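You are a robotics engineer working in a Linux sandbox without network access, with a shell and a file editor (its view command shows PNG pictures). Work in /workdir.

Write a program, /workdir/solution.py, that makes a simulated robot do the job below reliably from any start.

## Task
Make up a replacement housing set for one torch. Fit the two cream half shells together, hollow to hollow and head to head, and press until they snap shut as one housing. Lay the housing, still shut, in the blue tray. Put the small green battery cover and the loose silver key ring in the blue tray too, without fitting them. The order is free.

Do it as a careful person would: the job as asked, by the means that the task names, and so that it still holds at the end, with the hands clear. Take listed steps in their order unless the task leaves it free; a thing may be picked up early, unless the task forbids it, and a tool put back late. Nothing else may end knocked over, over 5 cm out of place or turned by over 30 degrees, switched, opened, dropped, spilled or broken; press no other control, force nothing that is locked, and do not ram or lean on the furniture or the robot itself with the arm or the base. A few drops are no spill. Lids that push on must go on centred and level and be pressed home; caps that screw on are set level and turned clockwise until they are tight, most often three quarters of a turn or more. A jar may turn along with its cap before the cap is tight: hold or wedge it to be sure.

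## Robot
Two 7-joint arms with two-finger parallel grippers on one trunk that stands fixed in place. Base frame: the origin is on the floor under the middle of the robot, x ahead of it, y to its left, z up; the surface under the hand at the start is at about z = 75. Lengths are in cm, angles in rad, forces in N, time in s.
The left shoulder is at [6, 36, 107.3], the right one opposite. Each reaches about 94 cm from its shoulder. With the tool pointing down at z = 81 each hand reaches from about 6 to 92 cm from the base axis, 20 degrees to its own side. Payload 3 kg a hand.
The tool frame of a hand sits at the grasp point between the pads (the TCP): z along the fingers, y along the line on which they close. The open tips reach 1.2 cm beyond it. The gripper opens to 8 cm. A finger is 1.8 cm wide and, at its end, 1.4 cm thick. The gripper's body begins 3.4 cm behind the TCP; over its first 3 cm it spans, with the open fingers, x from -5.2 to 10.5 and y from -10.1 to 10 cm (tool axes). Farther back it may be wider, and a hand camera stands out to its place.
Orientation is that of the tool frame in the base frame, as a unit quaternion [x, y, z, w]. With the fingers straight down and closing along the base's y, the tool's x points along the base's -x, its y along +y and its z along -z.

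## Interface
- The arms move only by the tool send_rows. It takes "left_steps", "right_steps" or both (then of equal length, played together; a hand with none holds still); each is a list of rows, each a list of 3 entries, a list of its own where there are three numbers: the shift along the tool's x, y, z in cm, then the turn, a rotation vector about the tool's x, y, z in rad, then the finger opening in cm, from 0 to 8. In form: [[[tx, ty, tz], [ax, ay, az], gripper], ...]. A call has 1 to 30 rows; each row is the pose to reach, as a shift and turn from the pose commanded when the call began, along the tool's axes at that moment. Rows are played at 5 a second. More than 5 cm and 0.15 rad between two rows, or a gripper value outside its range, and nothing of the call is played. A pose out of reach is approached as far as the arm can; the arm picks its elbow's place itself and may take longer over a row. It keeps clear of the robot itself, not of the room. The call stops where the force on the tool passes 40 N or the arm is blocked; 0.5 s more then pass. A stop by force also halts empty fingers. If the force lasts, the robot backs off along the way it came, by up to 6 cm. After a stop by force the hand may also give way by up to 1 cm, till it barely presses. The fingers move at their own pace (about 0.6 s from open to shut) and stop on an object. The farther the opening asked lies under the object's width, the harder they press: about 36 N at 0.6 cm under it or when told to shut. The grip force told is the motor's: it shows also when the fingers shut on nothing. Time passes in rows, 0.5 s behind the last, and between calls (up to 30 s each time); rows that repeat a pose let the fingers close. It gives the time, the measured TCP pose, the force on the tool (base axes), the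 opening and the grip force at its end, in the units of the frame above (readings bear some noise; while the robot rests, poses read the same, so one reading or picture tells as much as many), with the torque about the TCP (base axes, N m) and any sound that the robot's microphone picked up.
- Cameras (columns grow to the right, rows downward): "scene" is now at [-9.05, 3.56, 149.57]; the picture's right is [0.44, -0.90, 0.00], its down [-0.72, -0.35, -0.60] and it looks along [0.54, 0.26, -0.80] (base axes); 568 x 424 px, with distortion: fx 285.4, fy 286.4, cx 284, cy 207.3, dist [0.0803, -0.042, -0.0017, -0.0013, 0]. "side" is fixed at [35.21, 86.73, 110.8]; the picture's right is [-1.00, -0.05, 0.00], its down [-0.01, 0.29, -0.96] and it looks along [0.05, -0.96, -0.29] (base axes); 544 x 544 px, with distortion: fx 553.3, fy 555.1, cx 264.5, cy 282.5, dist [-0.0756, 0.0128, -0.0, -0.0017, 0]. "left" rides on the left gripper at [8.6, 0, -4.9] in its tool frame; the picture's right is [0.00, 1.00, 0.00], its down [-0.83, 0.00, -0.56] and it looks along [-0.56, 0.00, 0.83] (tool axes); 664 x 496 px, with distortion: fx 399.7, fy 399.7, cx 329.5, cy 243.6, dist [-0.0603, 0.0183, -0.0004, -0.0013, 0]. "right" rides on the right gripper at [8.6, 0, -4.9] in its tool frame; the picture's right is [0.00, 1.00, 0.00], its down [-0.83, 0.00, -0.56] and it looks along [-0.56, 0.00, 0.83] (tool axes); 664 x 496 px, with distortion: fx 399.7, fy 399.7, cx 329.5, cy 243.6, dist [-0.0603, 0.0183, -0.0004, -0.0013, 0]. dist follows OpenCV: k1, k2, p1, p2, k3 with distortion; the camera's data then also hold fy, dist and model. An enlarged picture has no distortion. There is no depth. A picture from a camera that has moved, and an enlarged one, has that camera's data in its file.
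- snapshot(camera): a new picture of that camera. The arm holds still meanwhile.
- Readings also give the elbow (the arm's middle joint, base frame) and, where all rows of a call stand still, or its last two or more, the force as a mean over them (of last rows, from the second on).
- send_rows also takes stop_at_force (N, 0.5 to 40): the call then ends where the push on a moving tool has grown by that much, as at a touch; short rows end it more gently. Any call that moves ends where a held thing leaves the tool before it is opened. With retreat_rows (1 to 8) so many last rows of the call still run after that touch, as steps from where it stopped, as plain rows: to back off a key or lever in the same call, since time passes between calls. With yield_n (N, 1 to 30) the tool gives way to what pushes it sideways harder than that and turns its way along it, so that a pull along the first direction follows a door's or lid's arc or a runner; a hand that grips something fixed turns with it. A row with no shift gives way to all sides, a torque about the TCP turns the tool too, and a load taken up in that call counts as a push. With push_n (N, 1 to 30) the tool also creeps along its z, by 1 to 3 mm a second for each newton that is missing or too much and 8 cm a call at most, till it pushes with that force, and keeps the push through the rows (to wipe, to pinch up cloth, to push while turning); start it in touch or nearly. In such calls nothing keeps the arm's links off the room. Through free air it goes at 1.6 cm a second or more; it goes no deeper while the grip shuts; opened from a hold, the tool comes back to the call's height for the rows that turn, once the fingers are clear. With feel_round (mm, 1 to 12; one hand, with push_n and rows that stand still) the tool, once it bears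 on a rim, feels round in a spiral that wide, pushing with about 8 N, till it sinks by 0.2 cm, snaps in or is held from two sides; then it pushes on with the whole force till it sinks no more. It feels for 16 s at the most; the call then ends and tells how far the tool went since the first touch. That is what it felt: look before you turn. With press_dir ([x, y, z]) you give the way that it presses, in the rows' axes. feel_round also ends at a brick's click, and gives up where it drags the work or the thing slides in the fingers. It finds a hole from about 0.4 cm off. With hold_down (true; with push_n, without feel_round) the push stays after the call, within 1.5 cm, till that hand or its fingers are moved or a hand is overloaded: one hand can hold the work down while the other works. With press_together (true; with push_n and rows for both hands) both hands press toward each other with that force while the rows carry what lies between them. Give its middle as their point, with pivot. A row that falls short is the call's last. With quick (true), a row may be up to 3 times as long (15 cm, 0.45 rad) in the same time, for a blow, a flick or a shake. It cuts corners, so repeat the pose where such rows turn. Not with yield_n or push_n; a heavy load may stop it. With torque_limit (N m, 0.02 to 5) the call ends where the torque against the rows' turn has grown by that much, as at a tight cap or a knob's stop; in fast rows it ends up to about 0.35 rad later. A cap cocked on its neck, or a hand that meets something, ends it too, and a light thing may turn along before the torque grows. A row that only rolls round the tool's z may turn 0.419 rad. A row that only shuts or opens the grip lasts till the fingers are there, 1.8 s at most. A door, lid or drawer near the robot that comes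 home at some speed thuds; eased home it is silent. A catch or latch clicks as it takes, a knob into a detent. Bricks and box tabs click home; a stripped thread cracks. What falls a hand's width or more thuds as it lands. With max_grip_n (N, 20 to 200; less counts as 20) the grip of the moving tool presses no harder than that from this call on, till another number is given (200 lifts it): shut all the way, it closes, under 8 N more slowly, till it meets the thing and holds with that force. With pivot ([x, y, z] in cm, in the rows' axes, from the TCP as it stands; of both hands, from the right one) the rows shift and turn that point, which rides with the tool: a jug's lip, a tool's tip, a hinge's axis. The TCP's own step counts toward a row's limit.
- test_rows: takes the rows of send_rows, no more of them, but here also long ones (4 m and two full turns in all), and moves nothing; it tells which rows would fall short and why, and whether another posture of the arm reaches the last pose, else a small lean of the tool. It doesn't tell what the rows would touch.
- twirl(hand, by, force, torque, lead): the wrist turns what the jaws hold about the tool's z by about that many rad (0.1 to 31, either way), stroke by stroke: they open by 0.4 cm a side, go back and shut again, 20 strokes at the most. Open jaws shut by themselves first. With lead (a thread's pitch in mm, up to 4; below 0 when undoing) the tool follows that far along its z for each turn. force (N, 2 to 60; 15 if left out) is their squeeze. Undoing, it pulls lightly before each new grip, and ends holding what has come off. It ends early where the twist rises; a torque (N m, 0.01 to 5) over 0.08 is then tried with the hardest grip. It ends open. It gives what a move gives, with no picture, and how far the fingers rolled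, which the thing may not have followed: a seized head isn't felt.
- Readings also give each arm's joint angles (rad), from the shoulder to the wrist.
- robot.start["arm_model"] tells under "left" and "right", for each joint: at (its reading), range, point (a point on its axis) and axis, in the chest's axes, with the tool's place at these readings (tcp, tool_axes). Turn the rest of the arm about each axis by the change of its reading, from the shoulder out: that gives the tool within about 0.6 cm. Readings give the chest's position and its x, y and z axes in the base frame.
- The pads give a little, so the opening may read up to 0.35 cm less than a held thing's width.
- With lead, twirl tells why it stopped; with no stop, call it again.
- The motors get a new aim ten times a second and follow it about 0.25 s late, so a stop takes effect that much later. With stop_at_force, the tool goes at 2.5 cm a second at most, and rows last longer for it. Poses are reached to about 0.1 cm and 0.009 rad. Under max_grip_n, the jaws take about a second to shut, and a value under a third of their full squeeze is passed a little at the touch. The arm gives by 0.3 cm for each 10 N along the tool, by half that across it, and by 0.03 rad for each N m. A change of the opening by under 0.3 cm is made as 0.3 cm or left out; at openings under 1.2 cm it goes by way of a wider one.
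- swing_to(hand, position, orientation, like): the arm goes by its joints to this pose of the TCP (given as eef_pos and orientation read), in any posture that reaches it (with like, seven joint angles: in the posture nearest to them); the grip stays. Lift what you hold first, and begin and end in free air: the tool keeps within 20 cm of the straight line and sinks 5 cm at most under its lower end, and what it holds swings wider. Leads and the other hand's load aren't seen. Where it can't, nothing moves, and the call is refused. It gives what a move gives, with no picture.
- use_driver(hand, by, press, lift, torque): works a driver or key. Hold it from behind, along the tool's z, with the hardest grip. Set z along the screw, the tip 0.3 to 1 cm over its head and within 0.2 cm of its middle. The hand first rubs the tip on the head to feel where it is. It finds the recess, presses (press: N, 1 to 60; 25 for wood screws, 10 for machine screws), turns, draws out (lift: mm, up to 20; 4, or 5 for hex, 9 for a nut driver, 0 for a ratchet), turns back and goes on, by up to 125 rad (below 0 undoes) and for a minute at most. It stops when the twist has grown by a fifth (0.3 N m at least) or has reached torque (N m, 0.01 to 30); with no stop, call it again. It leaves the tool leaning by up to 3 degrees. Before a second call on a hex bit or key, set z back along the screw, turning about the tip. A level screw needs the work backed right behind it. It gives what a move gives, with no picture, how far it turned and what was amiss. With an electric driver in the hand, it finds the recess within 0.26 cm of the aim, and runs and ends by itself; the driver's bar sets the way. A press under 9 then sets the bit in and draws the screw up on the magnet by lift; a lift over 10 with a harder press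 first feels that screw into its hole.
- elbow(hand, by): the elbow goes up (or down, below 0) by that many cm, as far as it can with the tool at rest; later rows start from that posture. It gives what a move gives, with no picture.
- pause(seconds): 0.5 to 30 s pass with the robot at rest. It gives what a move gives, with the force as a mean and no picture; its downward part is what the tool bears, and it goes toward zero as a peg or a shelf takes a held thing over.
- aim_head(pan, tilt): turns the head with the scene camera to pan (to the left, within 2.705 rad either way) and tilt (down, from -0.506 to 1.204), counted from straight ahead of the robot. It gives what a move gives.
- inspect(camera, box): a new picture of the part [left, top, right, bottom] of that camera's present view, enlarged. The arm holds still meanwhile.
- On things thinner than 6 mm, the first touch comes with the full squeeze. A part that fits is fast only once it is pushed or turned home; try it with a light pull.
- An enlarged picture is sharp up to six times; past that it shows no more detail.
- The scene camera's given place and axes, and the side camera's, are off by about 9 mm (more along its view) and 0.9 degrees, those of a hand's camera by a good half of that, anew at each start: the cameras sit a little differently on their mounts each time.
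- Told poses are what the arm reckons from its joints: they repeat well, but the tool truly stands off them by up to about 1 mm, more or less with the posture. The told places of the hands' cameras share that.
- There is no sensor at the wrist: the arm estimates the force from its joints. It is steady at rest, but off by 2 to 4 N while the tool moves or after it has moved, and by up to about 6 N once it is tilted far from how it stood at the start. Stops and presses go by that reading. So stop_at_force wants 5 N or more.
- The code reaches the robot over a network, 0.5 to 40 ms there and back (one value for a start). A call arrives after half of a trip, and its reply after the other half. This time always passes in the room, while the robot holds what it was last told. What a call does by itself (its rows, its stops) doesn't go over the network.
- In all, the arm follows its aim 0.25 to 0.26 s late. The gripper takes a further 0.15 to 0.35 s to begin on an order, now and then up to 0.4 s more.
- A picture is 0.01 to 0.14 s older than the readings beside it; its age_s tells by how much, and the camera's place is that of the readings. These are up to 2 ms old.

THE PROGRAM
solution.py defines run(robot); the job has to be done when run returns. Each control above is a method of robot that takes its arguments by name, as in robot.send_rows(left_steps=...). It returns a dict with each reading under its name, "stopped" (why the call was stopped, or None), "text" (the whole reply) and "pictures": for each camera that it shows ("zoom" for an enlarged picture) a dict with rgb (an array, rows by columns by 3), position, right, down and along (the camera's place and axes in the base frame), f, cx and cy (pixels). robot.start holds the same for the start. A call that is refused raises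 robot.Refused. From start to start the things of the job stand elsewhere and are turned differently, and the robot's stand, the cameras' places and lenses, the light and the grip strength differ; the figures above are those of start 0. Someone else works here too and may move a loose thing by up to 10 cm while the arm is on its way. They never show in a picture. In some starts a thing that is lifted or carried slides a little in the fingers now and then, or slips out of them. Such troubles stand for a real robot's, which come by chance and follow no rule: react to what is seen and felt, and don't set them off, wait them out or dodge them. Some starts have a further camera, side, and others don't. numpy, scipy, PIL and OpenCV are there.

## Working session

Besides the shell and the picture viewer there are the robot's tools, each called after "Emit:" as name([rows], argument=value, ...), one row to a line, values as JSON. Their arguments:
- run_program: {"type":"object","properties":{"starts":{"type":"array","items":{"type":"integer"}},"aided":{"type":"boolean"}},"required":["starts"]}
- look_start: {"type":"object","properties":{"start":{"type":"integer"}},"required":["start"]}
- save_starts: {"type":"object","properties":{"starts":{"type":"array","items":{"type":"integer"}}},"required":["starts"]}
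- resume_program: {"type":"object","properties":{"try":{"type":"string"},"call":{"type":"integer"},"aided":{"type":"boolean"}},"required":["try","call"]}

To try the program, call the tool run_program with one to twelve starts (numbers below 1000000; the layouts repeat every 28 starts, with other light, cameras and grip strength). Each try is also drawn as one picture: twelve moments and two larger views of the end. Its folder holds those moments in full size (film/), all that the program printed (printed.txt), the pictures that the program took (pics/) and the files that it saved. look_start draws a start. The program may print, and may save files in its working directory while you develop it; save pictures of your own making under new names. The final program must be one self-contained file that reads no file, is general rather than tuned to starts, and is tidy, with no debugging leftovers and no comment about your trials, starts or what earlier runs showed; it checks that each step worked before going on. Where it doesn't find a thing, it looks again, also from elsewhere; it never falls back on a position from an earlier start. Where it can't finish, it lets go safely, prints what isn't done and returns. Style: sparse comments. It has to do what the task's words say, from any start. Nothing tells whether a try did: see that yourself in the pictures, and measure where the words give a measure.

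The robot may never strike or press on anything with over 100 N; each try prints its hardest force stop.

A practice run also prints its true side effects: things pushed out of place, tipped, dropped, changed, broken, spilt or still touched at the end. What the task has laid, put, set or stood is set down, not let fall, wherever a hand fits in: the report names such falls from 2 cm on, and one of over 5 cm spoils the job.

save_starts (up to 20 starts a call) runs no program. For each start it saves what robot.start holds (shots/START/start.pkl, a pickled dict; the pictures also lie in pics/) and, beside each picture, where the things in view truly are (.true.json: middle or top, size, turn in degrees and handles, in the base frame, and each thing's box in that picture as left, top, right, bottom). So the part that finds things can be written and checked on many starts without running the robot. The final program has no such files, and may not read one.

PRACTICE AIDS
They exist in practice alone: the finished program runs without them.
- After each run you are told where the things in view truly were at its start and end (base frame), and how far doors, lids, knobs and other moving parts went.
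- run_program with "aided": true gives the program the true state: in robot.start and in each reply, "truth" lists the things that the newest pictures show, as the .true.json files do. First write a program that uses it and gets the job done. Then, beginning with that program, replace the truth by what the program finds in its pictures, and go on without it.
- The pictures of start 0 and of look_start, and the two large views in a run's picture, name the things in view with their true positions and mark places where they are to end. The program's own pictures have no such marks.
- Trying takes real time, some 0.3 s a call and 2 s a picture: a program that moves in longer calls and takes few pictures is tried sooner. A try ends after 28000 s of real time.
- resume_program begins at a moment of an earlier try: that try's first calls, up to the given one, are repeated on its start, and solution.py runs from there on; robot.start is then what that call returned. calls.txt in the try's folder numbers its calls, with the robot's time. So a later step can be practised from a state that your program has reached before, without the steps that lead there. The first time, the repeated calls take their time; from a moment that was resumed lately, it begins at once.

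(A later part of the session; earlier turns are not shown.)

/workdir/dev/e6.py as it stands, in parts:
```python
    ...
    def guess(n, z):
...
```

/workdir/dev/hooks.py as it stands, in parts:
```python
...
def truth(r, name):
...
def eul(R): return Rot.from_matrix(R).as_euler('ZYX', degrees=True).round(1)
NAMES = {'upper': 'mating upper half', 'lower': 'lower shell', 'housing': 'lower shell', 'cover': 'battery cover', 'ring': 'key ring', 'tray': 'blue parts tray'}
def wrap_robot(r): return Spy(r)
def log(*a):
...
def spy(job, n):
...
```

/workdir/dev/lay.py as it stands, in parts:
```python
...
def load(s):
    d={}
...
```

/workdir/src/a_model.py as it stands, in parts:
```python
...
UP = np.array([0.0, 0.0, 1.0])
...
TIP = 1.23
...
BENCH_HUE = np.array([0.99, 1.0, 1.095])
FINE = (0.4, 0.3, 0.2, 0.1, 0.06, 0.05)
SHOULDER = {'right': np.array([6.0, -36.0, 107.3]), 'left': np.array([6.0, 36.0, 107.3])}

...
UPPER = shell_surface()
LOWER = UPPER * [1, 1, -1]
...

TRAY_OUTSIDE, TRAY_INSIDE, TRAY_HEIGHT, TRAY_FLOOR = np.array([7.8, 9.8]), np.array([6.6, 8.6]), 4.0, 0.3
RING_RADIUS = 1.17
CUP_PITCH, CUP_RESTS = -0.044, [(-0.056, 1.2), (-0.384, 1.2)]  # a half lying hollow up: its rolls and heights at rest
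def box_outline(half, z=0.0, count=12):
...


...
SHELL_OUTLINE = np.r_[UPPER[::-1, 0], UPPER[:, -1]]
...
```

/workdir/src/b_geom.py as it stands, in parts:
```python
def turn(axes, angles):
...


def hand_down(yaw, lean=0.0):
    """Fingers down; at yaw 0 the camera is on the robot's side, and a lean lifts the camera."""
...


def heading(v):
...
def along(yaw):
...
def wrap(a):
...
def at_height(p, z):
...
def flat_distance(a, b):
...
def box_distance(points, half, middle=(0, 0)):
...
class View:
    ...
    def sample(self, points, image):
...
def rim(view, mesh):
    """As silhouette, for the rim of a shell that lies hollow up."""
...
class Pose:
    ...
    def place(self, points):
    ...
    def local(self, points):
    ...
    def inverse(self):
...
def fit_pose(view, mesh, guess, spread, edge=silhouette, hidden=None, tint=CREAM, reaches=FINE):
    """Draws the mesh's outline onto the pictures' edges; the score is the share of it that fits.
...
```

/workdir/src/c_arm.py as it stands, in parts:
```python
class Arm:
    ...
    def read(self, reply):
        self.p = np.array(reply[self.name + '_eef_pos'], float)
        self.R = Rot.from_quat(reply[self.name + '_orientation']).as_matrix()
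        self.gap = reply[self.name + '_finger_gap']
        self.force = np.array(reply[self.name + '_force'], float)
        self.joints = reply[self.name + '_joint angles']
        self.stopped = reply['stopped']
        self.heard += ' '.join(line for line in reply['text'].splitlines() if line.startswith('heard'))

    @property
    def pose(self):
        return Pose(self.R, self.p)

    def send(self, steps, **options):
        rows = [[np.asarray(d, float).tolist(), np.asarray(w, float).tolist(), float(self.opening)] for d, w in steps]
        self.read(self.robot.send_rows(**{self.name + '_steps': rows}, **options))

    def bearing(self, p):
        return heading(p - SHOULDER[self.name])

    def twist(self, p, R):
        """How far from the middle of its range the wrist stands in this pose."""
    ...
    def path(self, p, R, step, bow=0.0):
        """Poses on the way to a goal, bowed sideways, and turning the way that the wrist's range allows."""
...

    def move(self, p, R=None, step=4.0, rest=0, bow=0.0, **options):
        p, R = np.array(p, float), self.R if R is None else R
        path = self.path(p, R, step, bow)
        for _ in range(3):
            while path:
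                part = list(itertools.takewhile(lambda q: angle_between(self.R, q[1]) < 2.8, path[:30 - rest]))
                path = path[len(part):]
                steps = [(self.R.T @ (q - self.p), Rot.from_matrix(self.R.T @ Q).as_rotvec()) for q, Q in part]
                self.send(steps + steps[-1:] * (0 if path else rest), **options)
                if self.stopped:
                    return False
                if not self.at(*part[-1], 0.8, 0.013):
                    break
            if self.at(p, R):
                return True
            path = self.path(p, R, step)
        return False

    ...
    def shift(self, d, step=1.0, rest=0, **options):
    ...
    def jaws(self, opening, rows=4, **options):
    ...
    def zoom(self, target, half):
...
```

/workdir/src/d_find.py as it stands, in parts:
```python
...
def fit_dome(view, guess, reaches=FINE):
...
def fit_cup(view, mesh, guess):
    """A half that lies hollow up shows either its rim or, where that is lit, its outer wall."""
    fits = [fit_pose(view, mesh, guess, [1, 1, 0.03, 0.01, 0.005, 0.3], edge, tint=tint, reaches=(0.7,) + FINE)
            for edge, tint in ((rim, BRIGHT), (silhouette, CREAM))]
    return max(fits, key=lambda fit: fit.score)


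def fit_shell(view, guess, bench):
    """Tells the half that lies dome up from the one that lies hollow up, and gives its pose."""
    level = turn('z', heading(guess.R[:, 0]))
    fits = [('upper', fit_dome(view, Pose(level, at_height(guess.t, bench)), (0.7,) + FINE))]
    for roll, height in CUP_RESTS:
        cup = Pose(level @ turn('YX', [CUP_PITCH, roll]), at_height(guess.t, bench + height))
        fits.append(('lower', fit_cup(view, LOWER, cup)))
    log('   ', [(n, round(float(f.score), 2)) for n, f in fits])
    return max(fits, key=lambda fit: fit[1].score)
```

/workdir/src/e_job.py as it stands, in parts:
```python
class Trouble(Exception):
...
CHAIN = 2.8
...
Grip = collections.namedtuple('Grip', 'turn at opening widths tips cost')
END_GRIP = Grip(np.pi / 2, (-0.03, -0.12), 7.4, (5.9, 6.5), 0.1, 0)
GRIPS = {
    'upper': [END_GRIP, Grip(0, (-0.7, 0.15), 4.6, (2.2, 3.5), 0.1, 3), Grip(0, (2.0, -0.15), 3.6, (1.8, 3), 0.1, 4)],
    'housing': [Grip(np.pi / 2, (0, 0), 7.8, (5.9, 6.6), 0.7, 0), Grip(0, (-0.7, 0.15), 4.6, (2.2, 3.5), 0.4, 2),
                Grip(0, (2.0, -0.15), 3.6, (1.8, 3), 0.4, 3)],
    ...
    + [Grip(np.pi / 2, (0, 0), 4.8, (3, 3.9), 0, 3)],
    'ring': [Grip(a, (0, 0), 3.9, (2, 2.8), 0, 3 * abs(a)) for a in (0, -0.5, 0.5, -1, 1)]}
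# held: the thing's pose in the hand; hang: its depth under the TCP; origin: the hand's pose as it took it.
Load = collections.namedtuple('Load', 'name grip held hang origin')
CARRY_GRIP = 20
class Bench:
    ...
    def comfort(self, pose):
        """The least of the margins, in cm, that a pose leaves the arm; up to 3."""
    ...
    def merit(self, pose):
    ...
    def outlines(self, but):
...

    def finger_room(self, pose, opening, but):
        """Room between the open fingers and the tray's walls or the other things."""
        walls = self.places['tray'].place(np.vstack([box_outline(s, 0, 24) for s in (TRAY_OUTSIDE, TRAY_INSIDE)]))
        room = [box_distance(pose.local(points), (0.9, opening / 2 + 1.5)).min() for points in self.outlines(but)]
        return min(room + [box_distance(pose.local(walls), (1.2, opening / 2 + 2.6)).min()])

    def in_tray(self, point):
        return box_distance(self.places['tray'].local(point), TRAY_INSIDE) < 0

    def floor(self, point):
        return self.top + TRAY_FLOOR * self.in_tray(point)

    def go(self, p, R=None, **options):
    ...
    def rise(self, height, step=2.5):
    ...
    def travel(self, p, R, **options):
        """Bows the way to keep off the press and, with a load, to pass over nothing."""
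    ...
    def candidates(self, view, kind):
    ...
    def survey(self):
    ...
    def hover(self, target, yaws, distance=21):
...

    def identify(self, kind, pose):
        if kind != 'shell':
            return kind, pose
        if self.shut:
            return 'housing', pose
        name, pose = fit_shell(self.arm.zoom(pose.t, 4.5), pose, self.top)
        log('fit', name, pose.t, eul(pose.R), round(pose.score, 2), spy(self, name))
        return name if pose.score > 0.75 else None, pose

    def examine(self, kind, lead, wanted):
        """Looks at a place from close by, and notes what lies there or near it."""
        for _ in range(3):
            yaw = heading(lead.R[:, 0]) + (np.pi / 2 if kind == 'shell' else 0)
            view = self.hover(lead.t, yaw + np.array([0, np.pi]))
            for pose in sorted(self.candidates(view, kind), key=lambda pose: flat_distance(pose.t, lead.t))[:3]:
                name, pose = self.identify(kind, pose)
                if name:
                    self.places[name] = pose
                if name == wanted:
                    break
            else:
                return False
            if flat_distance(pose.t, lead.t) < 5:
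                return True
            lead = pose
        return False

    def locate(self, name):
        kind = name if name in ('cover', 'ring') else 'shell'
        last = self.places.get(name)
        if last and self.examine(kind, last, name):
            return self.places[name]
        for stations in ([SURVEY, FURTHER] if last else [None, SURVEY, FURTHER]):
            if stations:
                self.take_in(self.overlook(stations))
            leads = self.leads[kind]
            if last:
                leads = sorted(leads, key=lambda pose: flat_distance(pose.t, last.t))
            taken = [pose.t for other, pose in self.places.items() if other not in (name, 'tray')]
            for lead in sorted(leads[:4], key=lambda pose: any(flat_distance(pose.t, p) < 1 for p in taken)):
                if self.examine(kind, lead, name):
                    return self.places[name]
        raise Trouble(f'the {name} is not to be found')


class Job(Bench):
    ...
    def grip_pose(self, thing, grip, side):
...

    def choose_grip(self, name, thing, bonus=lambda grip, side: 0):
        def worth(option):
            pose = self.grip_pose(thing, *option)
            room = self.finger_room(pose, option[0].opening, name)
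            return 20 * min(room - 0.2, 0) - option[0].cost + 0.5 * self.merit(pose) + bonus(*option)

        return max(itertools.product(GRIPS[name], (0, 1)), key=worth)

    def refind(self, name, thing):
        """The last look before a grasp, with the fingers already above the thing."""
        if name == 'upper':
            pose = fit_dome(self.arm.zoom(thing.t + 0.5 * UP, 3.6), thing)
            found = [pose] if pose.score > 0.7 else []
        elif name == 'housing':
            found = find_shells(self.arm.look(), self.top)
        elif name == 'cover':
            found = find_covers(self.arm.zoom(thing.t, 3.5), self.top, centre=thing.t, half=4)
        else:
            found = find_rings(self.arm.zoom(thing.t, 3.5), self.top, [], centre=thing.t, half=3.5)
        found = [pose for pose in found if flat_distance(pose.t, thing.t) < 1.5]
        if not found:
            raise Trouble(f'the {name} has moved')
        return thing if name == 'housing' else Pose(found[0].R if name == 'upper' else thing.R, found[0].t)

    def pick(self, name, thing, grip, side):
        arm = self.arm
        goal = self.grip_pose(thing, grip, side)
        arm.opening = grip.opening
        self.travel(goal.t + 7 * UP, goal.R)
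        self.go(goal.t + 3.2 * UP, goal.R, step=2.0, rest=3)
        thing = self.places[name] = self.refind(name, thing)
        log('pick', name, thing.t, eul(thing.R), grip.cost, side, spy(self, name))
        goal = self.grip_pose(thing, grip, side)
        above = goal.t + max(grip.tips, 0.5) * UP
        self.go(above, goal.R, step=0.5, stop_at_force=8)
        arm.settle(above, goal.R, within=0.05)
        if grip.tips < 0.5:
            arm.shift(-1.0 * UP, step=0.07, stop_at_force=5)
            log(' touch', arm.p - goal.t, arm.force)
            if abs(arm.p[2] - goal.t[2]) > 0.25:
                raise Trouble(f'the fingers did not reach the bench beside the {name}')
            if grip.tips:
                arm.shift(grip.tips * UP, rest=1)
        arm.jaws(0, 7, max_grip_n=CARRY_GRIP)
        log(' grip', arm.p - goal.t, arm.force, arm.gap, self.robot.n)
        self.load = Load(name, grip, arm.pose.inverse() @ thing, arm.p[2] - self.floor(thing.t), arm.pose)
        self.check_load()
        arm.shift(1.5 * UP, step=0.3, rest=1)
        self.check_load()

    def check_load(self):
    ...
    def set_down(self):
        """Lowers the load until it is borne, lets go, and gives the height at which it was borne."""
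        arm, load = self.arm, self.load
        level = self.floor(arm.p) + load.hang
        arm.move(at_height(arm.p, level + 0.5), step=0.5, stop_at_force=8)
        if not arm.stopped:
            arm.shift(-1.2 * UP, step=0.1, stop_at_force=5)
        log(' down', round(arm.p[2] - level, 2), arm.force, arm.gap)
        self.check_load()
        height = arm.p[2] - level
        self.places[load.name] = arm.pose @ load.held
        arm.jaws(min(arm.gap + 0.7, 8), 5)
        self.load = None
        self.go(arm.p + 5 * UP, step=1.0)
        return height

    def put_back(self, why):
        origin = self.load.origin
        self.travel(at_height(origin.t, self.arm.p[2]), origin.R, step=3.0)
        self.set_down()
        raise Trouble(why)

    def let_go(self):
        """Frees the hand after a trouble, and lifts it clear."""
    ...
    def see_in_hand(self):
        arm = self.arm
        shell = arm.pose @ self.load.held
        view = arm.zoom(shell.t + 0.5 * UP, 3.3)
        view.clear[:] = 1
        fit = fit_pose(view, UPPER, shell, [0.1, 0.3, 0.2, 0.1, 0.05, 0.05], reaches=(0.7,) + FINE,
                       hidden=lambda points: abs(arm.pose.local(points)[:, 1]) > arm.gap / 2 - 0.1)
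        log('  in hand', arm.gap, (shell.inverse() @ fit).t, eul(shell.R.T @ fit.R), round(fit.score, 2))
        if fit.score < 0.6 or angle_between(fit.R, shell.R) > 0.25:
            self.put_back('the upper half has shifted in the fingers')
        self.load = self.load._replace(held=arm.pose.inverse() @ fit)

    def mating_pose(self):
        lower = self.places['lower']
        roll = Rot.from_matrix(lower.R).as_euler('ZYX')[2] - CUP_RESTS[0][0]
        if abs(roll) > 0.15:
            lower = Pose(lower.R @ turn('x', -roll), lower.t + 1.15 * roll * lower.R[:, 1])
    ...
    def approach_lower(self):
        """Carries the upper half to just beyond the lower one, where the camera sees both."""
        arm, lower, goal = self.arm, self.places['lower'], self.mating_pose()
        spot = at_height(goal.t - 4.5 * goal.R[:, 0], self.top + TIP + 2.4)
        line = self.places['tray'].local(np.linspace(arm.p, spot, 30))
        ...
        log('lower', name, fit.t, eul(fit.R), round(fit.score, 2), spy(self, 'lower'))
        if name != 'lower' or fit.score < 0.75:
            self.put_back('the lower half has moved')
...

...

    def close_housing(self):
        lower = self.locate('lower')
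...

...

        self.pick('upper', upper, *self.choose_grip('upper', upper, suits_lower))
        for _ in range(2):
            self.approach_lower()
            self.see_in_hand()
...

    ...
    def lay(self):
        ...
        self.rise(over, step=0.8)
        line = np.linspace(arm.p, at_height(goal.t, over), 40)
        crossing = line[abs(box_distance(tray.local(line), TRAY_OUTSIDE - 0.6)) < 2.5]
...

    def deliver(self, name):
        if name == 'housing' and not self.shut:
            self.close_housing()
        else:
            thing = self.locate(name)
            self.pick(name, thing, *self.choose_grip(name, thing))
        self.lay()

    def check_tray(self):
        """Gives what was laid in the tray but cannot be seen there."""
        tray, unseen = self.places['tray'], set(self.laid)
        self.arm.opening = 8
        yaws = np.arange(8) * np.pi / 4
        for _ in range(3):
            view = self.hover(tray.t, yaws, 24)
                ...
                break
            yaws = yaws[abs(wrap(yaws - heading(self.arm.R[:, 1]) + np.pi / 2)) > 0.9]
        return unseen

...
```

```bash
cd /workdir; python3 - <<'EOF'
def sub(f, a, b, n=1):
    s=open(f).read(); assert a in s, (f,a); open(f,'w').write(s.replace(a,b,n))
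def cut(f, a, b, new):
    s=open(f).read(); i=s.index(a); j=s.index(b,i) if b else len(s); open(f,'w').write(s[:i]+new+s[j:])
A,C,D,E='src/a_model.py','src/c_arm.py','src/d_find.py','src/e_job.py'
sub(A,"TRAY_OUTSIDE, TRAY_INSIDE, TRAY_HEIGHT, TRAY_FLOOR = np.array([7.8, 9.8]), np.array([6.6, 8.6]), 4.0, 0.3",
"TRAY_OUTSIDE, TRAY_RIM, TRAY_INSIDE = np.array([(7.8, 9.8), (7.25, 9.25), (6.6, 8.6)])\nTRAY_HEIGHT, TRAY_FLOOR = 4.0, 0.3")
cut(D,'def fit_shell',None,'''def looks_hollow(view, pose):
    """A hollow shows a bright rim round a shaded inside; a dome is darkest at its edge."""
    edge = SHELL_OUTLINE[::2] * [1, 1, 0]
    inward = np.maximum(edge, -1.7) * [1, 0, 0] + [0, -0.15, 0] - edge
    inward /= np.linalg.norm(inward, axis=1)[:, None]
    outer, inner = view.sample(pose.place([edge + 0.1 * inward, edge + 0.4 * inward]), view.rgb[..., 2].copy())[0]
    return np.median(outer - inner) > 6


def shell_fits(view, guess, floor):
    """Fits for each way that a half may lie: at rest first, then propped up on something."""
    level, spot = turn('z', heading(guess.R[:, 0])), at_height(guess.t, floor)
    mirror = np.outer([1, -1, 1], [1, 1, -1])
    yield 'upper', False, fit_dome(view, Pose(level, spot), COARSE)
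    for roll, height in CUP_RESTS:
        cup = turn('YX', [CUP_PITCH, roll])
        yield 'lower', True, fit_cup(view, LOWER, Pose(level @ cup, spot + height * UP))
        yield 'upper', True, fit_cup(view, UPPER, Pose(level @ (cup * mirror), spot + height * UP))
    for roll, height in ((0, 0.5), (0, 1.3), (0.6, 0.9), (-0.6, 0.9), (np.pi, 1.8), (2.4, 1.5), (-2.4, 1.5)):
        fit = fit_pose(view, UPPER, Pose(level @ turn('x', roll), spot + height * UP), [1, 1, 0.4, 0.3, 0.2, 0.3],
                       reaches=COARSE)
        yield 'upper', fit.R[2, 2] < 0, Pose(fit.R, fit.t, fit.score - 0.15)


def fit_shell(view, guess, floor):
    """Tells which half lies at a place, and gives its pose."""
    best = None, Pose(guess.R, guess.t, 0.55)
    for name, hollow, fit in shell_fits(view, guess, floor):
        log('    ', name, hollow, looks_hollow(view, fit), round(float(fit.score), 2))
        if fit.score > best[1].score and hollow == looks_hollow(view, fit):
            best = name, fit
        if best[1].score > 0.9:
            break
    return best
''')
sub(D,"reaches=(0.7,) + FINE)\n            for edge","reaches=COARSE)\n            for edge")
sub(A,"FINE = (0.4, 0.3, 0.2, 0.1, 0.06, 0.05)","FINE = (0.4, 0.3, 0.2, 0.1, 0.06, 0.05)\nCOARSE = (0.7,) + FINE")
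sub(E,"reaches=(0.7,) + FINE,","reaches=COARSE,")
sub(C,"bow=0.0, **options):\n        p, R = np.array(p, float), self.R if R is None else R\n        path = self.path(p, R, step, bow)",
 "bow=0.0, hop=lambda q: 0, **options):\n        p, R = np.array(p, float), self.R if R is None else R\n        path = [(q + hop(q) * UP, Q) for q, Q in self.path(p, R, step, bow)]")
cut(E,'    def finger_room','    def in_tray','''    def finger_room(self, pose, opening, but):
        """Room between the open fingers and the tray's walls or the other things."""
        inside, *rim = (self.places['tray'].place(box_outline(s, 0, 24)) for s in (TRAY_INSIDE, TRAY_RIM, TRAY_OUTSIDE))
        low, high = np.vstack(self.outlines(but) + [inside]), np.vstack(rim)
        return min(box_distance(pose.local(low), (0.9, opening / 2 + 1.5)).min(),
                   box_distance(pose.local(high), (1.2, opening / 2 + 2.5)).min())

    def off_rim(self, point):
        return abs(box_distance(self.places['tray'].local(point), TRAY_RIM))

''')
cut(E,'    def identify','    def locate','''    def identify(self, kind, pose):
        if kind != 'shell':
            return kind, pose
        if self.shut:
            return 'housing', pose
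        name, pose = fit_shell(self.arm.zoom(pose.t, 4.5), pose, self.floor(pose.t))
        log('fit', name, pose.t, eul(pose.R), round(pose.score, 2), spy(self, name or 'upper'))
        return name, pose

    def examine(self, kind, lead, wanted):
        """Looks at a place from close by, from either side if need be, and notes what lies there or near it."""
        yaws = heading(lead.R[:, 0]) + (np.pi / 2 if kind == 'shell' else 0) + np.array([0, np.pi])
        for last_look in (False, True):
            view = self.hover(lead.t, yaws)
            seen = set()
            for pose in sorted(self.candidates(view, kind), key=lambda pose: flat_distance(pose.t, lead.t))[:3]:
                name, pose = self.identify(kind, pose)
                if name and name not in seen and wanted not in seen:
                    self.places[name] = pose
                    seen.add(name)
                if name == wanted:
                    break
            if wanted in seen:
                if last_look or flat_distance(self.places[wanted].t, lead.t) < 5:
                    return True
                lead = self.places[wanted]
            elif seen and last_look is False and wanted not in self.places:
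                return False
            else:
                yaws = self.arm.yaw + np.array([2.2, np.pi, -2.2])
        return False

''')
sub(E,"if name and name not in seen and wanted not in seen:","if name and name not in seen:")
sub(E,"elif seen and last_look is False and wanted not in self.places:","elif seen and wanted not in self.places:")
sub(C,"    def send(self","    @property\n    def yaw(self):\n        return heading(self.R[:, 1]) - np.pi / 2\n\n    def send(self")
sub(E,"wrap(yaws - heading(self.arm.R[:, 1]) + np.pi / 2)","wrap(yaws - self.arm.yaw)")
sub(E,"""        self.go(goal.t + 3.2 * UP, goal.R, step=2.0, rest=3)
        thing = self.places[name] = self.refind(name, thing)
""","""        if self.off_rim(thing.t) > 5.5 and (name != 'upper' or grip is END_GRIP):
            self.go(goal.t + 3.2 * UP, goal.R, step=2.0, rest=3)
            thing = self.places[name] = self.refind(name, thing)
""")
cut(E,'    def choose_grip','    def refind','''    def choose_grip(self, name, thing, grips, bonus=lambda side: 0):
        """The best grip and its side; None where the fingers have no room."""
        options = []
        for grip, side in itertools.product(grips, (0, 1)):
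            pose = self.grip_pose(thing, grip, side)
            room = self.finger_room(pose, grip.opening, name) if grip is not TOP_GRIP else 1
            if room > 0 and self.comfort(pose) > -3:
                options.append((min(room, 0.5) - grip.cost + 0.5 * self.merit(pose) + bonus(side), grip, side))
        return max(options, key=lambda option: option[0])[1:] if options else None

    def drag(self, name, thing):
        """Slides a thing out into the open under the shut finger tips."""
        arm, tray = self.arm, self.places['tray']
        near = np.vstack(self.outlines(name) + [tray.place(box_outline(TRAY_RIM, 0, 24)), self.press])
        away = along(heading(np.sum((thing.t - near) / (flat_distance(thing.t, near)[:, None] + 0.5) ** 4, axis=0)))
        spot = at_height(thing.t + 0.8 * away, self.floor(thing.t) + TIP)
        goal = max((Pose(hand_down(yaw), spot) for yaw in np.arange(12) * np.pi / 6),
                   key=lambda pose: 5 * min(self.finger_room(pose, 0, name), 0.5) + self.merit(pose))
        log('drag', name, thing.t, away, self.finger_room(goal, 0, name), spy(self, name))
        arm.opening = 0
        self.travel(spot + 6 * UP, goal.R)
        arm.move(spot + 3 * UP, step=1.0, stop_at_force=8)
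        if not arm.stopped:
            arm.shift(-3.3 * UP, step=0.15, stop_at_force=5)
        log(' on', arm.p - spot, arm.force)
        if arm.p[2] < spot[2] + 3:
            arm.shift(3.5 * away, step=0.3, push_n=5)
            self.places[name] = Pose(thing.R, thing.t + 3.5 * away)
        self.rise(self.top + 7)
        arm.jaws(8, 1)

''')
sub(E,"""        self.load = Load(name, grip, arm.pose.inverse() @ thing, arm.p[2] - self.floor(thing.t), arm.pose)
        self.check_load()
        arm.shift(1.5 * UP, step=0.3, rest=1)
        self.check_load()
""","""        self.load = Load(name, grip, arm.pose.inverse() @ thing, arm.p[2] - self.floor(thing.t), arm.pose)
        self.check_load()
        arm.shift(1.5 * UP, step=0.3, rest=1)
        self.check_load()
""")
sub(E,"arm.shift(-1.2 * UP, step=0.1, stop_at_force=5)","arm.shift(-2.4 * UP, step=0.1, stop_at_force=5)")
cut(E,"GRIPS = {","    'housing': [","""TOP_GRIP = Grip(0, (0, 0), 5.0, (1.2, 3.6), 1.4, 0)
SIDE_GRIPS = [Grip(0, (-0.7, 0.15), 4.8, (2.2, 3.6), 0.1, 0), Grip(0, (2.0, -0.15), 3.8, (1.2, 3), 0.1, 1)]
GRIPS = {
""")
sub(E,"for a in (0, -0.5, 0.5, -1, 1)]}","for a in (0, -0.5, 0.5, -1, 1, 1.5)]}")
cut(E,'    def close_housing','        for _ in range(2):\n            self.approach_lower','''    def open_spot(self, near):
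        """Where a half can be turned over: free of things, there and toward the robot."""
        things = np.vstack(self.outlines('upper') + [self.press])

        def worth(spot):
            lane = spot + np.outer([-9, -4, 0, 5, 10], along(self.arm.bearing(spot)))
            room = min(min(flat_distance(things, q).min() for q in lane), self.off_rim(lane).min() - 7)
            return min(room, 6) - 0.02 * flat_distance(spot, near) - 20 * self.in_tray(spot)

        spots = [at_height(xy, self.top) for xy in itertools.product(np.arange(44, 57, 3), np.arange(-42, 6, 3))]
        spots = [spot for spot in spots if flat_distance(spot, SHOULDER['right']) > 47]
        return max(spots, key=worth), worth(at_height(near, self.top)) > max(map(worth, spots)) - 1.5

    def move_aside(self, upper, spot):
        """Lays the upper half at an open spot, its head toward the robot."""
        propped = upper.t[2] - self.top > (1.6 if upper.R[2, 2] < 0 else 0.9)
        choice = self.choose_grip('upper', upper, [TOP_GRIP] if propped else SIDE_GRIPS)
        if not choice:
            return self.drag('upper', upper)
        self.pick('upper', upper, *choice)
        R = turn('z', self.arm.bearing(spot) + np.pi - heading(upper.R[:, 0])) @ self.arm.R
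        self.rise(self.top + self.load.hang + (TRAY_HEIGHT + 0.6 if self.off_rim(self.arm.p) < 9 else 2.4), step=0.8)
        self.travel(at_height(spot - R @ self.load.held.t, self.arm.p[2]), R, step=2.5)
        self.set_down()

    def turn_over(self, upper):
        """Tips a half that lies hollow up over its head end, and eases it down onto its rim."""
        arm = self.arm
        yaw = heading(upper.R[:, 0])
        spot, R = at_height(upper.place([-1.5, 0, 0]), self.top + 1.65), hand_down(yaw, -0.47)
        arm.opening = SIDE_GRIPS[0].opening
        self.travel(spot + 8 * UP, R)
        self.go(spot + 2 * UP, R, step=1.5)
        self.go(spot, R, step=0.4, stop_at_force=8)
        arm.jaws(0, 7, max_grip_n=CARRY_GRIP)
        log(' tipping', arm.gap, arm.p, spy(self, 'upper'))
        self.load = Load('upper', SIDE_GRIPS[0], arm.pose.inverse() @ upper, 1.65, arm.pose)
        self.check_load()
        head = self.load.held.place(UPPER[-3].reshape(-1, 3))
        for lean in (-0.1, 0.4, 0.9, 1.36):
            R = hand_down(yaw, lean)
            self.go(at_height(spot, self.top + 0.7 - (head @ R.T)[:, 2].min()), R, step=0.7)
        arm.shift(-1.2 * UP, step=0.1, stop_at_force=5)
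        log(' tipped', arm.p, arm.force, arm.gap, spy(self, 'upper'))
        arm.jaws(arm.gap + 1.2, 5)
        self.load = None
        self.places['upper'] = Pose(turn('z', yaw + np.pi), spot + 2 * along(yaw))
        self.go(arm.p - 7 * R[:, 2], step=0.4)
        self.go(arm.p + 7 * UP, step=2.0)
        self.go(at_height(spot, self.top + 14), hand_down(yaw))

    def ready_halves(self):
        """Brings the upper half to lie dome up and free, and gives the side from which to take it."""
        for _ in range(6):
            upper = self.locate('upper')
            flat = upper.R[2, 2] > 0.995 and abs(upper.t[2] - self.floor(upper.t)) < 0.2
            if flat and self.choose_grip('upper', upper, [END_GRIP]):
                lower = self.locate('lower')

                def suits_lower(side):
                    pose = self.grip_pose(lower, END_GRIP, side)
                    beyond = Pose(pose.R, pose.t - 4.5 * pose.R[:, 0])
                    return 0.5 * min(self.comfort(pose), self.comfort(beyond)) - 0.02 * flat_distance(beyond.t, upper.t)

                choice = self.choose_grip('upper', upper, [END_GRIP], suits_lower)
                if choice:
                    return choice[1]
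            spot, there = self.open_spot(upper.t)
            facing = abs(wrap(heading(upper.R[:, 0]) - self.arm.bearing(upper.t) - np.pi)) < 0.35
            if upper.R[2, 2] < -0.85 and there and facing and flat_distance(upper.t, SHOULDER['right']) > 45:
                self.turn_over(upper)
            else:
                self.move_aside(upper, spot)
        raise Trouble('the upper half does not come to lie dome up')

    def close_housing(self):
        side = self.ready_halves()
        self.pick('upper', self.places['upper'], END_GRIP, side)
''')
cut(E,"        line = np.linspace(arm.p, at_height(goal.t, over), 40)","        self.check_load()\n        log('tray'","""        chain = CHAIN if name == 'ring' and not self.in_tray(arm.p) else 0
        self.travel(at_height(goal.t, over), goal.R, step=2.0 if chain else 3.0, rest=3,
                    hop=lambda q: chain * np.clip(1.75 - self.off_rim(q) / 2, 0, 1))
""")
cut(E,"    def deliver","    def check_tray","""    def deliver(self, name):
        if name == 'housing' and not self.shut:
            self.close_housing()
            return self.lay()
        for _ in range(3):
            thing = self.locate(name)
            choice = self.choose_grip(name, thing, GRIPS[name])
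            if choice:
                self.pick(name, thing, *choice)
                return self.lay()
            self.drag(name, thing)
        raise Trouble(f'the fingers have no room beside the {name}')

""")
sub(E,"        if name != 'lower' or fit.score < 0.75:","        if name != 'lower' or fit.score < 0.7:")
sub(E,"""        self.set_down()
        self.laid.add(name)""","""        origin = self.load.origin @ self.load.held
        if self.set_down() < -0.8 and name == 'housing' and self.load_was_upper:
            pass
        self.laid.add(name)""")
sub(E,"""        origin = self.load.origin @ self.load.held
        if self.set_down() < -0.8 and name == 'housing' and self.load_was_upper:
            pass
""","""        load = self.load
        if self.set_down() < -0.8 and load.grip is END_GRIP:
            self.shut = False
            self.places.update(upper=self.places.pop('housing'), lower=load.origin @ load.held)
            raise Trouble('the lower half stayed behind')
""")
EOF
cat > dev/s1.py <<'EOF'

def tr(job, n):
    t = job.robot.truth[NAMES[n]]; return np.array(t['centre']), np.radians(t['yaw']), t['tilt']
def scramble(job, kind, d=(0, 0), yaw=0, h=2.4):
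    arm = job.arm
    side = job.ready_halves(); job.pick('upper', job.places['upper'], END_GRIP, side)
    low = job.places['lower']
    if kind == 'flip':
        job.go([50, -28, 84], hand_down(heading(arm.R[:,1]) - np.pi/2))
        job.go([50, -28, 84], hand_down(np.pi))
        job.go([50, -28, 81.5], hand_down(np.pi, 1.5))
    elif kind == 'lower':
        g = job.mating_pose()
        job.rise(job.top + TIP + 3); job.go(at_height(g.t + low.R @ [*d, 0], job.top + TIP + h), turn('z', yaw) @ g.R)
    elif kind == 'wall':
        t = job.places['tray']; job.rise(job.top + TIP + 4.6)
        job.go(at_height(t.place([*d, 0]), job.top + TIP + 4.6), hand_down(heading(t.R[:, 0]) + yaw))
    job.places['upper'] = arm.pose @ job.load.held
    arm.jaws(8, 5); job.load = None
    job.go(arm.p + 8 * UP); job.go(arm.p, hand_down(arm.yaw))
def trial(job, *a, **k):
    log('=====', a, k, job.robot.n)
    try:
        scramble(job, *a, **k)
    except Trouble as e:
        log('SCRAMBLE TROUBLE', e); job.let_go()
    for _ in range(3):
        try:
            job.ready_halves(); log('READY', job.robot.n, spy(job, 'upper'), spy(job, 'lower')); break
        except Trouble as e:
            log('TROUBLE', e, job.robot.n); job.let_go()
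def run(robot):
    job = Job(wrap_robot(robot)); job.survey()
    trial(job, 'flip')
    trial(job, 'lower', (0, 0))
    trial(job, 'lower', (0.5, 1.6), 0.3)
    trial(job, 'lower', (1, -0.5), 1.0)
    trial(job, 'flip')
EOF
sh dev/mk.sh dev/s1.py
```

```text
(no output)
```

Emit:
run_program(starts=[0], aided=true)

```text
start 0: the program ran to its end; ended at 1822 s after 1033 calls; force stops 0; side effects: upper shell tipped; picture: runs/024_start0/film.png
truly, at the start (base frame, cm): lower shell middle [42.2, -9.7, 75.7], turned 148.0 degrees; blue parts tray top [37.8, 18.3, 75.3], turned -134.0 degrees; battery cover middle [59.9, -0.7, 75.2], turned -172.0 degrees; blue parts tray middle [37.8, 18.3, 77.0], turned -134.0 degrees; key ring middle [55.2, -6.7, 75.1], turned 157.0 degrees; press lever middle [63.9, 31.2, 100.2], turned to -0.0 degrees (shut 0.0, open 100.0); press ram middle [69.0, 27.0, 91.0], slid to -0.0 (shut 0.0, open 5.2); screw jar middle [56.0, 46.0, 78.0], turned 90.0 degrees; torch button middle [63.0, 41.2, 76.4], slid to -0.0 (shut 0.0, open 0.1); torch middle [64.0, 42.0, 76.2], turned 159.0 degrees; tester power slider middle [80.3, 44.9, 81.7], slid to 0.0 (shut 0.0, open 1.0); light module middle [68.4, -16.1, 75.7], turned -131.0 degrees; light module middle [68.1, -22.0, 75.5], turned -96.0 degrees; light tester middle [86.0, 42.0, 78.1], turned 90.0 degrees; mating upper half middle [47.8, 2.0, 75.7], turned 90.0 degrees; light module middle [71.6, -17.7, 75.7], turned -106.0 degrees
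truly, at the end (base frame, cm): lower shell middle [42.2, -9.7, 75.7], turned 148.0 degrees; blue parts tray top [37.8, 18.3, 75.3], turned -134.0 degrees; battery cover middle [59.9, -0.7, 75.2], turned -172.0 degrees; blue parts tray middle [37.8, 18.3, 77.0], turned -134.0 degrees; key ring middle [55.2, -6.7, 75.1], turned 157.0 degrees; mating upper half middle [62.6, -28.3, 78.2], turned -3.0 degrees; light module middle [68.4, -16.1, 75.7], turned -131.0 degrees; light module middle [68.1, -22.0, 75.5], turned -96.0 degrees; light module middle [71.6, -17.7, 75.7], turned -106.0 degrees; light module middle [72.3, -20.5, 75.7], turned 59.0 degrees; steel parts dish middle [40.0, 52.0, 76.7], turned 90.0 degrees; light module middle [72.0, -25.9, 75.5], turned -80.0 degrees; light module middle [76.3, -18.7, 75.7], turned -144.0 degrees; pliers middle [39.9, 63.8, 75.8], turned 180.0 degrees; light module middle [76.5, -22.5, 75.7], turned -95.0 degrees; light module middle [79.8, -10.3, 75.5], turned 100.0 degrees
truly, parts that move: press lever turns from 0 (shut) to 100 (open) degrees: -0 at the start, -0 to -0 on the way, -0 at the end; press ram slides from 0 (shut) to 52 (open) mm: -0 at the start, -0 to -0 on the way, -0 at the end; torch button slides from 0 (shut) to 1 (open) mm: -0 at the start, -0 to -0 on the way, -0 at the end; tester power slider slides from 0 (shut) to 10 (open) mm: 0 at the start, 0 to 0 on the way, 0 at the end; module switch slides from 0 (shut) to 0 (open) mm: -0 at the start, -0 to -0 on the way, -0 at the end; tuck box lid turns from 0 (shut) to 150 (open) degrees: -0 at the start, -0 to -0 on the way, -0 at the end
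```

```bash
cd /workdir; wc -l src/*.py dev/*.py; cat dev/s1.py; grep -v '^    ' runs/024_start0/log.txt | head -60
```

```text
   101 src/a_model.py
   297 src/b_geom.py
   121 src/c_arm.py
   179 src/d_find.py
   610 src/e_job.py
     8 dev/base.py
    49 dev/build.py
    25 dev/e1.py
    13 dev/e10.py
    41 dev/e2.py
    38 dev/e3.py
    32 dev/e4.py
    19 dev/e5.py
    57 dev/e6.py
    14 dev/e7.py
    18 dev/e9.py
    27 dev/hooks.py
    21 dev/lay.py
    59 dev/lib.py
     8 dev/mont.py
    11 dev/runs.py
    38 dev/s1.py
    12 dev/sheet.py
   100 dev/shell.py
     7 dev/t1.py
    14 dev/t10.py
    38 dev/t11.py
    18 dev/t12.py
    14 dev/t13.py
    22 dev/t14.py
     8 dev/t2.py
    16 dev/t3.py
    23 dev/t4.py
    17 dev/t5.py
    22 dev/t6.py
    23 dev/t7.py
    11 dev/t8.py
    17 dev/t9.py
   100 dev/vis.py
  2248 total

def tr(job, n):
    t = job.robot.truth[NAMES[n]]; return np.array(t['centre']), np.radians(t['yaw']), t['tilt']
def scramble(job, kind, d=(0, 0), yaw=0, h=2.4):
    arm = job.arm
    side = job.ready_halves(); job.pick('upper', job.places['upper'], END_GRIP, side)
    low = job.places['lower']
    if kind == 'flip':
        job.go([50, -28, 84], hand_down(heading(arm.R[:,1]) - np.pi/2))
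        job.go([50, -28, 84], hand_down(np.pi))
        job.go([50, -28, 81.5], hand_down(np.pi, 1.5))
    elif kind == 'lower':
        g = job.mating_pose()
        job.rise(job.top + TIP + 3); job.go(at_height(g.t + low.R @ [*d, 0], job.top + TIP + h), turn('z', yaw) @ g.R)
    elif kind == 'wall':
        t = job.places['tray']; job.rise(job.top + TIP + 4.6)
        job.go(at_height(t.place([*d, 0]), job.top + TIP + 4.6), hand_down(heading(t.R[:, 0]) + yaw))
    job.places['upper'] = arm.pose @ job.load.held
    arm.jaws(8, 5); job.load = None
    job.go(arm.p + 8 * UP); job.go(arm.p, hand_down(arm.yaw))
def trial(job, *a, **k):
    log('=====', a, k, job.robot.n)
    try:
        scramble(job, *a, **k)
    except Trouble as e:
        log('SCRAMBLE TROUBLE', e); job.let_go()
    for _ in range(3):
        try:
            job.ready_halves(); log('READY', job.robot.n, spy(job, 'upper'), spy(job, 'lower')); break
        except Trouble as e:
            log('TROUBLE', e, job.robot.n); job.let_go()
def run(robot):
    job = Job(wrap_robot(robot)); job.survey()
    trial(job, 'flip')
    trial(job, 'lower', (0, 0))
    trial(job, 'lower', (0.5, 1.6), 0.3)
    trial(job, 'lower', (1, -0.5), 1.0)
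    trial(job, 'flip')
cal [ 0.225  0.161  0.516  0.003 -0.003  0.002] 74.975 606 [1.026 1.    0.977]
{'tray': [([37.7, 18.3], 0.87)], 'shell': [([42.1, -9.7], 0.89), ([47.7, 2.1], 0.84)], 'cover': [([59.6, -0.7], 0.99)], 'ring': [([55.1, -6.7], 1.0)]} [57.    22.    76.975] [91.    42.    76.975]
===== ('flip',) {} 18
fit lower [42.133 -9.658 76.184] [148.   -2.6  -3.4] 1.0 ([42.2, -9.7, 75.7], 148.0, 4)
fit upper [47.812  2.043 74.978] [90.1  0.  -0. ] 1.0 ([47.8, 2.0, 75.7], 90.0, 0)
fit upper [47.796  2.044 74.978] [90.1 -0.  -0. ] 1.0 ([47.8, 2.0, 75.7], 90.0, 0)
fit lower [42.127 -9.661 76.183] [148.   -2.6  -3.4] 1.0 ([42.2, -9.7, 75.7], 148.0, 4)
pick upper [47.832  2.026 74.987] [90.1  0.  -0. ] 0 1 ([47.8, 2.0, 75.7], 90.0, 0)
 touch [-0.032 -0.006  0.075] [-0.1  0.7  0.2]
 grip [-0.022 -0.016  0.145] [-0.1  0.2 -0.5] 6.24 39
fit upper [ 47.246 -28.901  76.192] [ -86.4   -2.7 -177.1] 0.98 ([47.3, -28.9, 75.5], -87.0, 177)
pick upper [ 47.246 -28.901  76.192] [ -86.4   -2.7 -177.1] 0 1 ([47.3, -28.9, 75.5], -87.0, 177)
 touch [ 0.007 -0.047  0.055] [-0.9  0.5 -0.1]
 grip [ 0.037 -0.057  0.145] [-1.2 -0.3 -0.1] 3.04 56
 down -0.07 [-2.5  0.4  0.2] 3.04
fit upper [ 52.911 -29.9    76.2  ] [-171.7   -2.5 -176.8] 0.99 ([53.0, -29.8, 75.5], -172.0, 177)
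 tipping 3.08 [ 54.42 -29.62  76.72] ([53.0, -29.8, 75.5], -172.0, 177)
TROUBLE a pose is out of reach 76
 down 3.1 [0.3 0.2 1.4] 3.08
fit upper [ 55.097 -29.668  76.196] [-167.1   -2.6 -177. ] 0.98 ([55.2, -29.6, 75.5], -167.0, 177)
 tipping 3.08 [ 56.56 -29.35  76.63] ([55.2, -29.6, 75.5], -168.0, 177)
TROUBLE a pose is out of reach 97
 down 3.08 [-0.3  0.1  0.4] 3.08
fit upper [ 57.249 -29.268  76.198] [-162.9   -2.3 -176.8] 0.99 ([57.4, -29.2, 75.5], -163.0, 177)
 tipping 3.08 [ 58.71 -28.8   76.62] ([57.4, -29.2, 75.5], -163.0, 177)
TROUBLE a pose is out of reach 117
 down 3.09 [ 0.6 -0.8  1. ] 3.08
===== ('lower', (0, 0)) {} 124
fit upper [ 60.507 -28.678  76.2  ] [-161.4   -2.4 -176.9] 0.99 ([60.6, -28.6, 75.5], -161.0, 177)
 tipping 3.08 [ 62.02 -28.17  76.69] ([60.6, -28.6, 75.5], -162.0, 177)
SCRAMBLE TROUBLE a pose is out of reach
 down 3.16 [2.  1.  3.7] 3.08
UNTANGLE [-1.421, 1.503, 1.22, 2.313, -2.751, 0.574, -1.899]
fit None [ 63.658 -29.035  75.675] [-60.   0. 180.] 0.55 ([62.6, -28.3, 78.2], -3.0, 90)
fit None [ 62.779 -27.169  75.675] [120.   0.   0.] 0.55 ([62.6, -28.3, 78.2], -3.0, 90)
fit None [ 60.471 -27.63   75.675] [-40.   0. 180.] 0.55 ([62.6, -28.3, 78.2], -3.0, 90)
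fit lower [42.145 -9.668 76.186] [148.   -2.6  -3.5] 1.0 ([42.2, -9.7, 75.7], 148.0, 4)
fit lower [42.133 -9.708 76.183] [147.6  -2.6  -2.9] 1.0 ([42.2, -9.7, 75.7], 148.0, 4)
fit None [ 63.7   -28.986  75.675] [-60.   0. 180.] 0.55 ([62.6, -28.3, 78.2], -3.0, 90)
fit None [ 64.028 -27.45   75.675] [-40.   0.   0.] 0.55 ([62.6, -28.3, 78.2], -3.0, 90)
fit lower [42.127 -9.672 76.183] [148.   -2.6  -3.4] 1.0 ([42.2, -9.7, 75.7], 148.0, 4)
fit lower [42.141 -9.695 76.186] [147.6  -2.6  -2.8] 1.0 ([42.2, -9.7, 75.7], 148.0, 4)
TROUBLE the upper is not to be found 203
fit None [ 60.544 -27.742  75.675] [140.   0.   0.] 0.55 ([62.6, -28.3, 78.2], -3.0, 90)
fit lower [42.117 -9.662 76.182] [148.   -2.6  -3.4] 1.0 ([42.2, -9.7, 75.7], 148.0, 4)
fit lower [42.135 -9.711 76.184] [147.6  -2.6  -2.9] 1.0 ([42.2, -9.7, 75.7], 148.0, 4)
fit None [ 63.768 -28.993  75.675] [-60.   0. 180.] 0.55 ([62.6, -28.3, 78.2], -3.0, 90)
fit None [ 64.15  -27.468  75.675] [-40.   0.   0.] 0.55 ([62.6, -28.3, 78.2], -3.0, 90)
fit lower [42.124 -9.668 76.18 ] [148.   -2.6  -3.3] 1.0 ([42.2, -9.7, 75.7], 148.0, 4)
fit lower [42.132 -9.72  76.184] [147.6  -2.6  -2.9] 1.0 ([42.2, -9.7, 75.7], 148.0, 4)
TROUBLE the upper is not to be found 261
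fit None [ 63.315 -28.945  75.675] [-50.   0. 180.] 0.55 ([62.6, -28.3, 78.2], -3.0, 90)
fit None [ 62.629 -26.506  75.675] [-80.   0. 180.] 0.55 ([62.6, -28.3, 78.2], -3.0, 90)
fit None [ 60.43  -27.571  75.675] [140.   0.   0.] 0.55 ([62.6, -28.3, 78.2], -3.0, 90)
fit lower [42.119 -9.668 76.182] [148.   -2.6  -3.4] 1.0 ([42.2, -9.7, 75.7], 148.0, 4)
fit lower [42.161 -9.691 76.185] [147.6  -2.6  -2.9] 1.0 ([42.2, -9.7, 75.7], 148.0, 4)
fit None [ 63.785 -29.122  75.675] [-60.   0. 180.] 0.55 ([62.6, -28.3, 78.2], -3.0, 90)
fit None [ 64.106 -27.423  75.675] [-40.   0.   0.] 0.55 ([62.6, -28.3, 78.2], -3.0, 90)
fit lower [42.134 -9.672 76.184] [148.   -2.6  -3.4] 1.0 ([42.2, -9.7, 75.7], 148.0, 4)
fit lower [42.131 -9.725 76.188] [147.6  -2.6  -2.8] 1.0 ([42.2, -9.7, 75.7], 148.0, 4)
```

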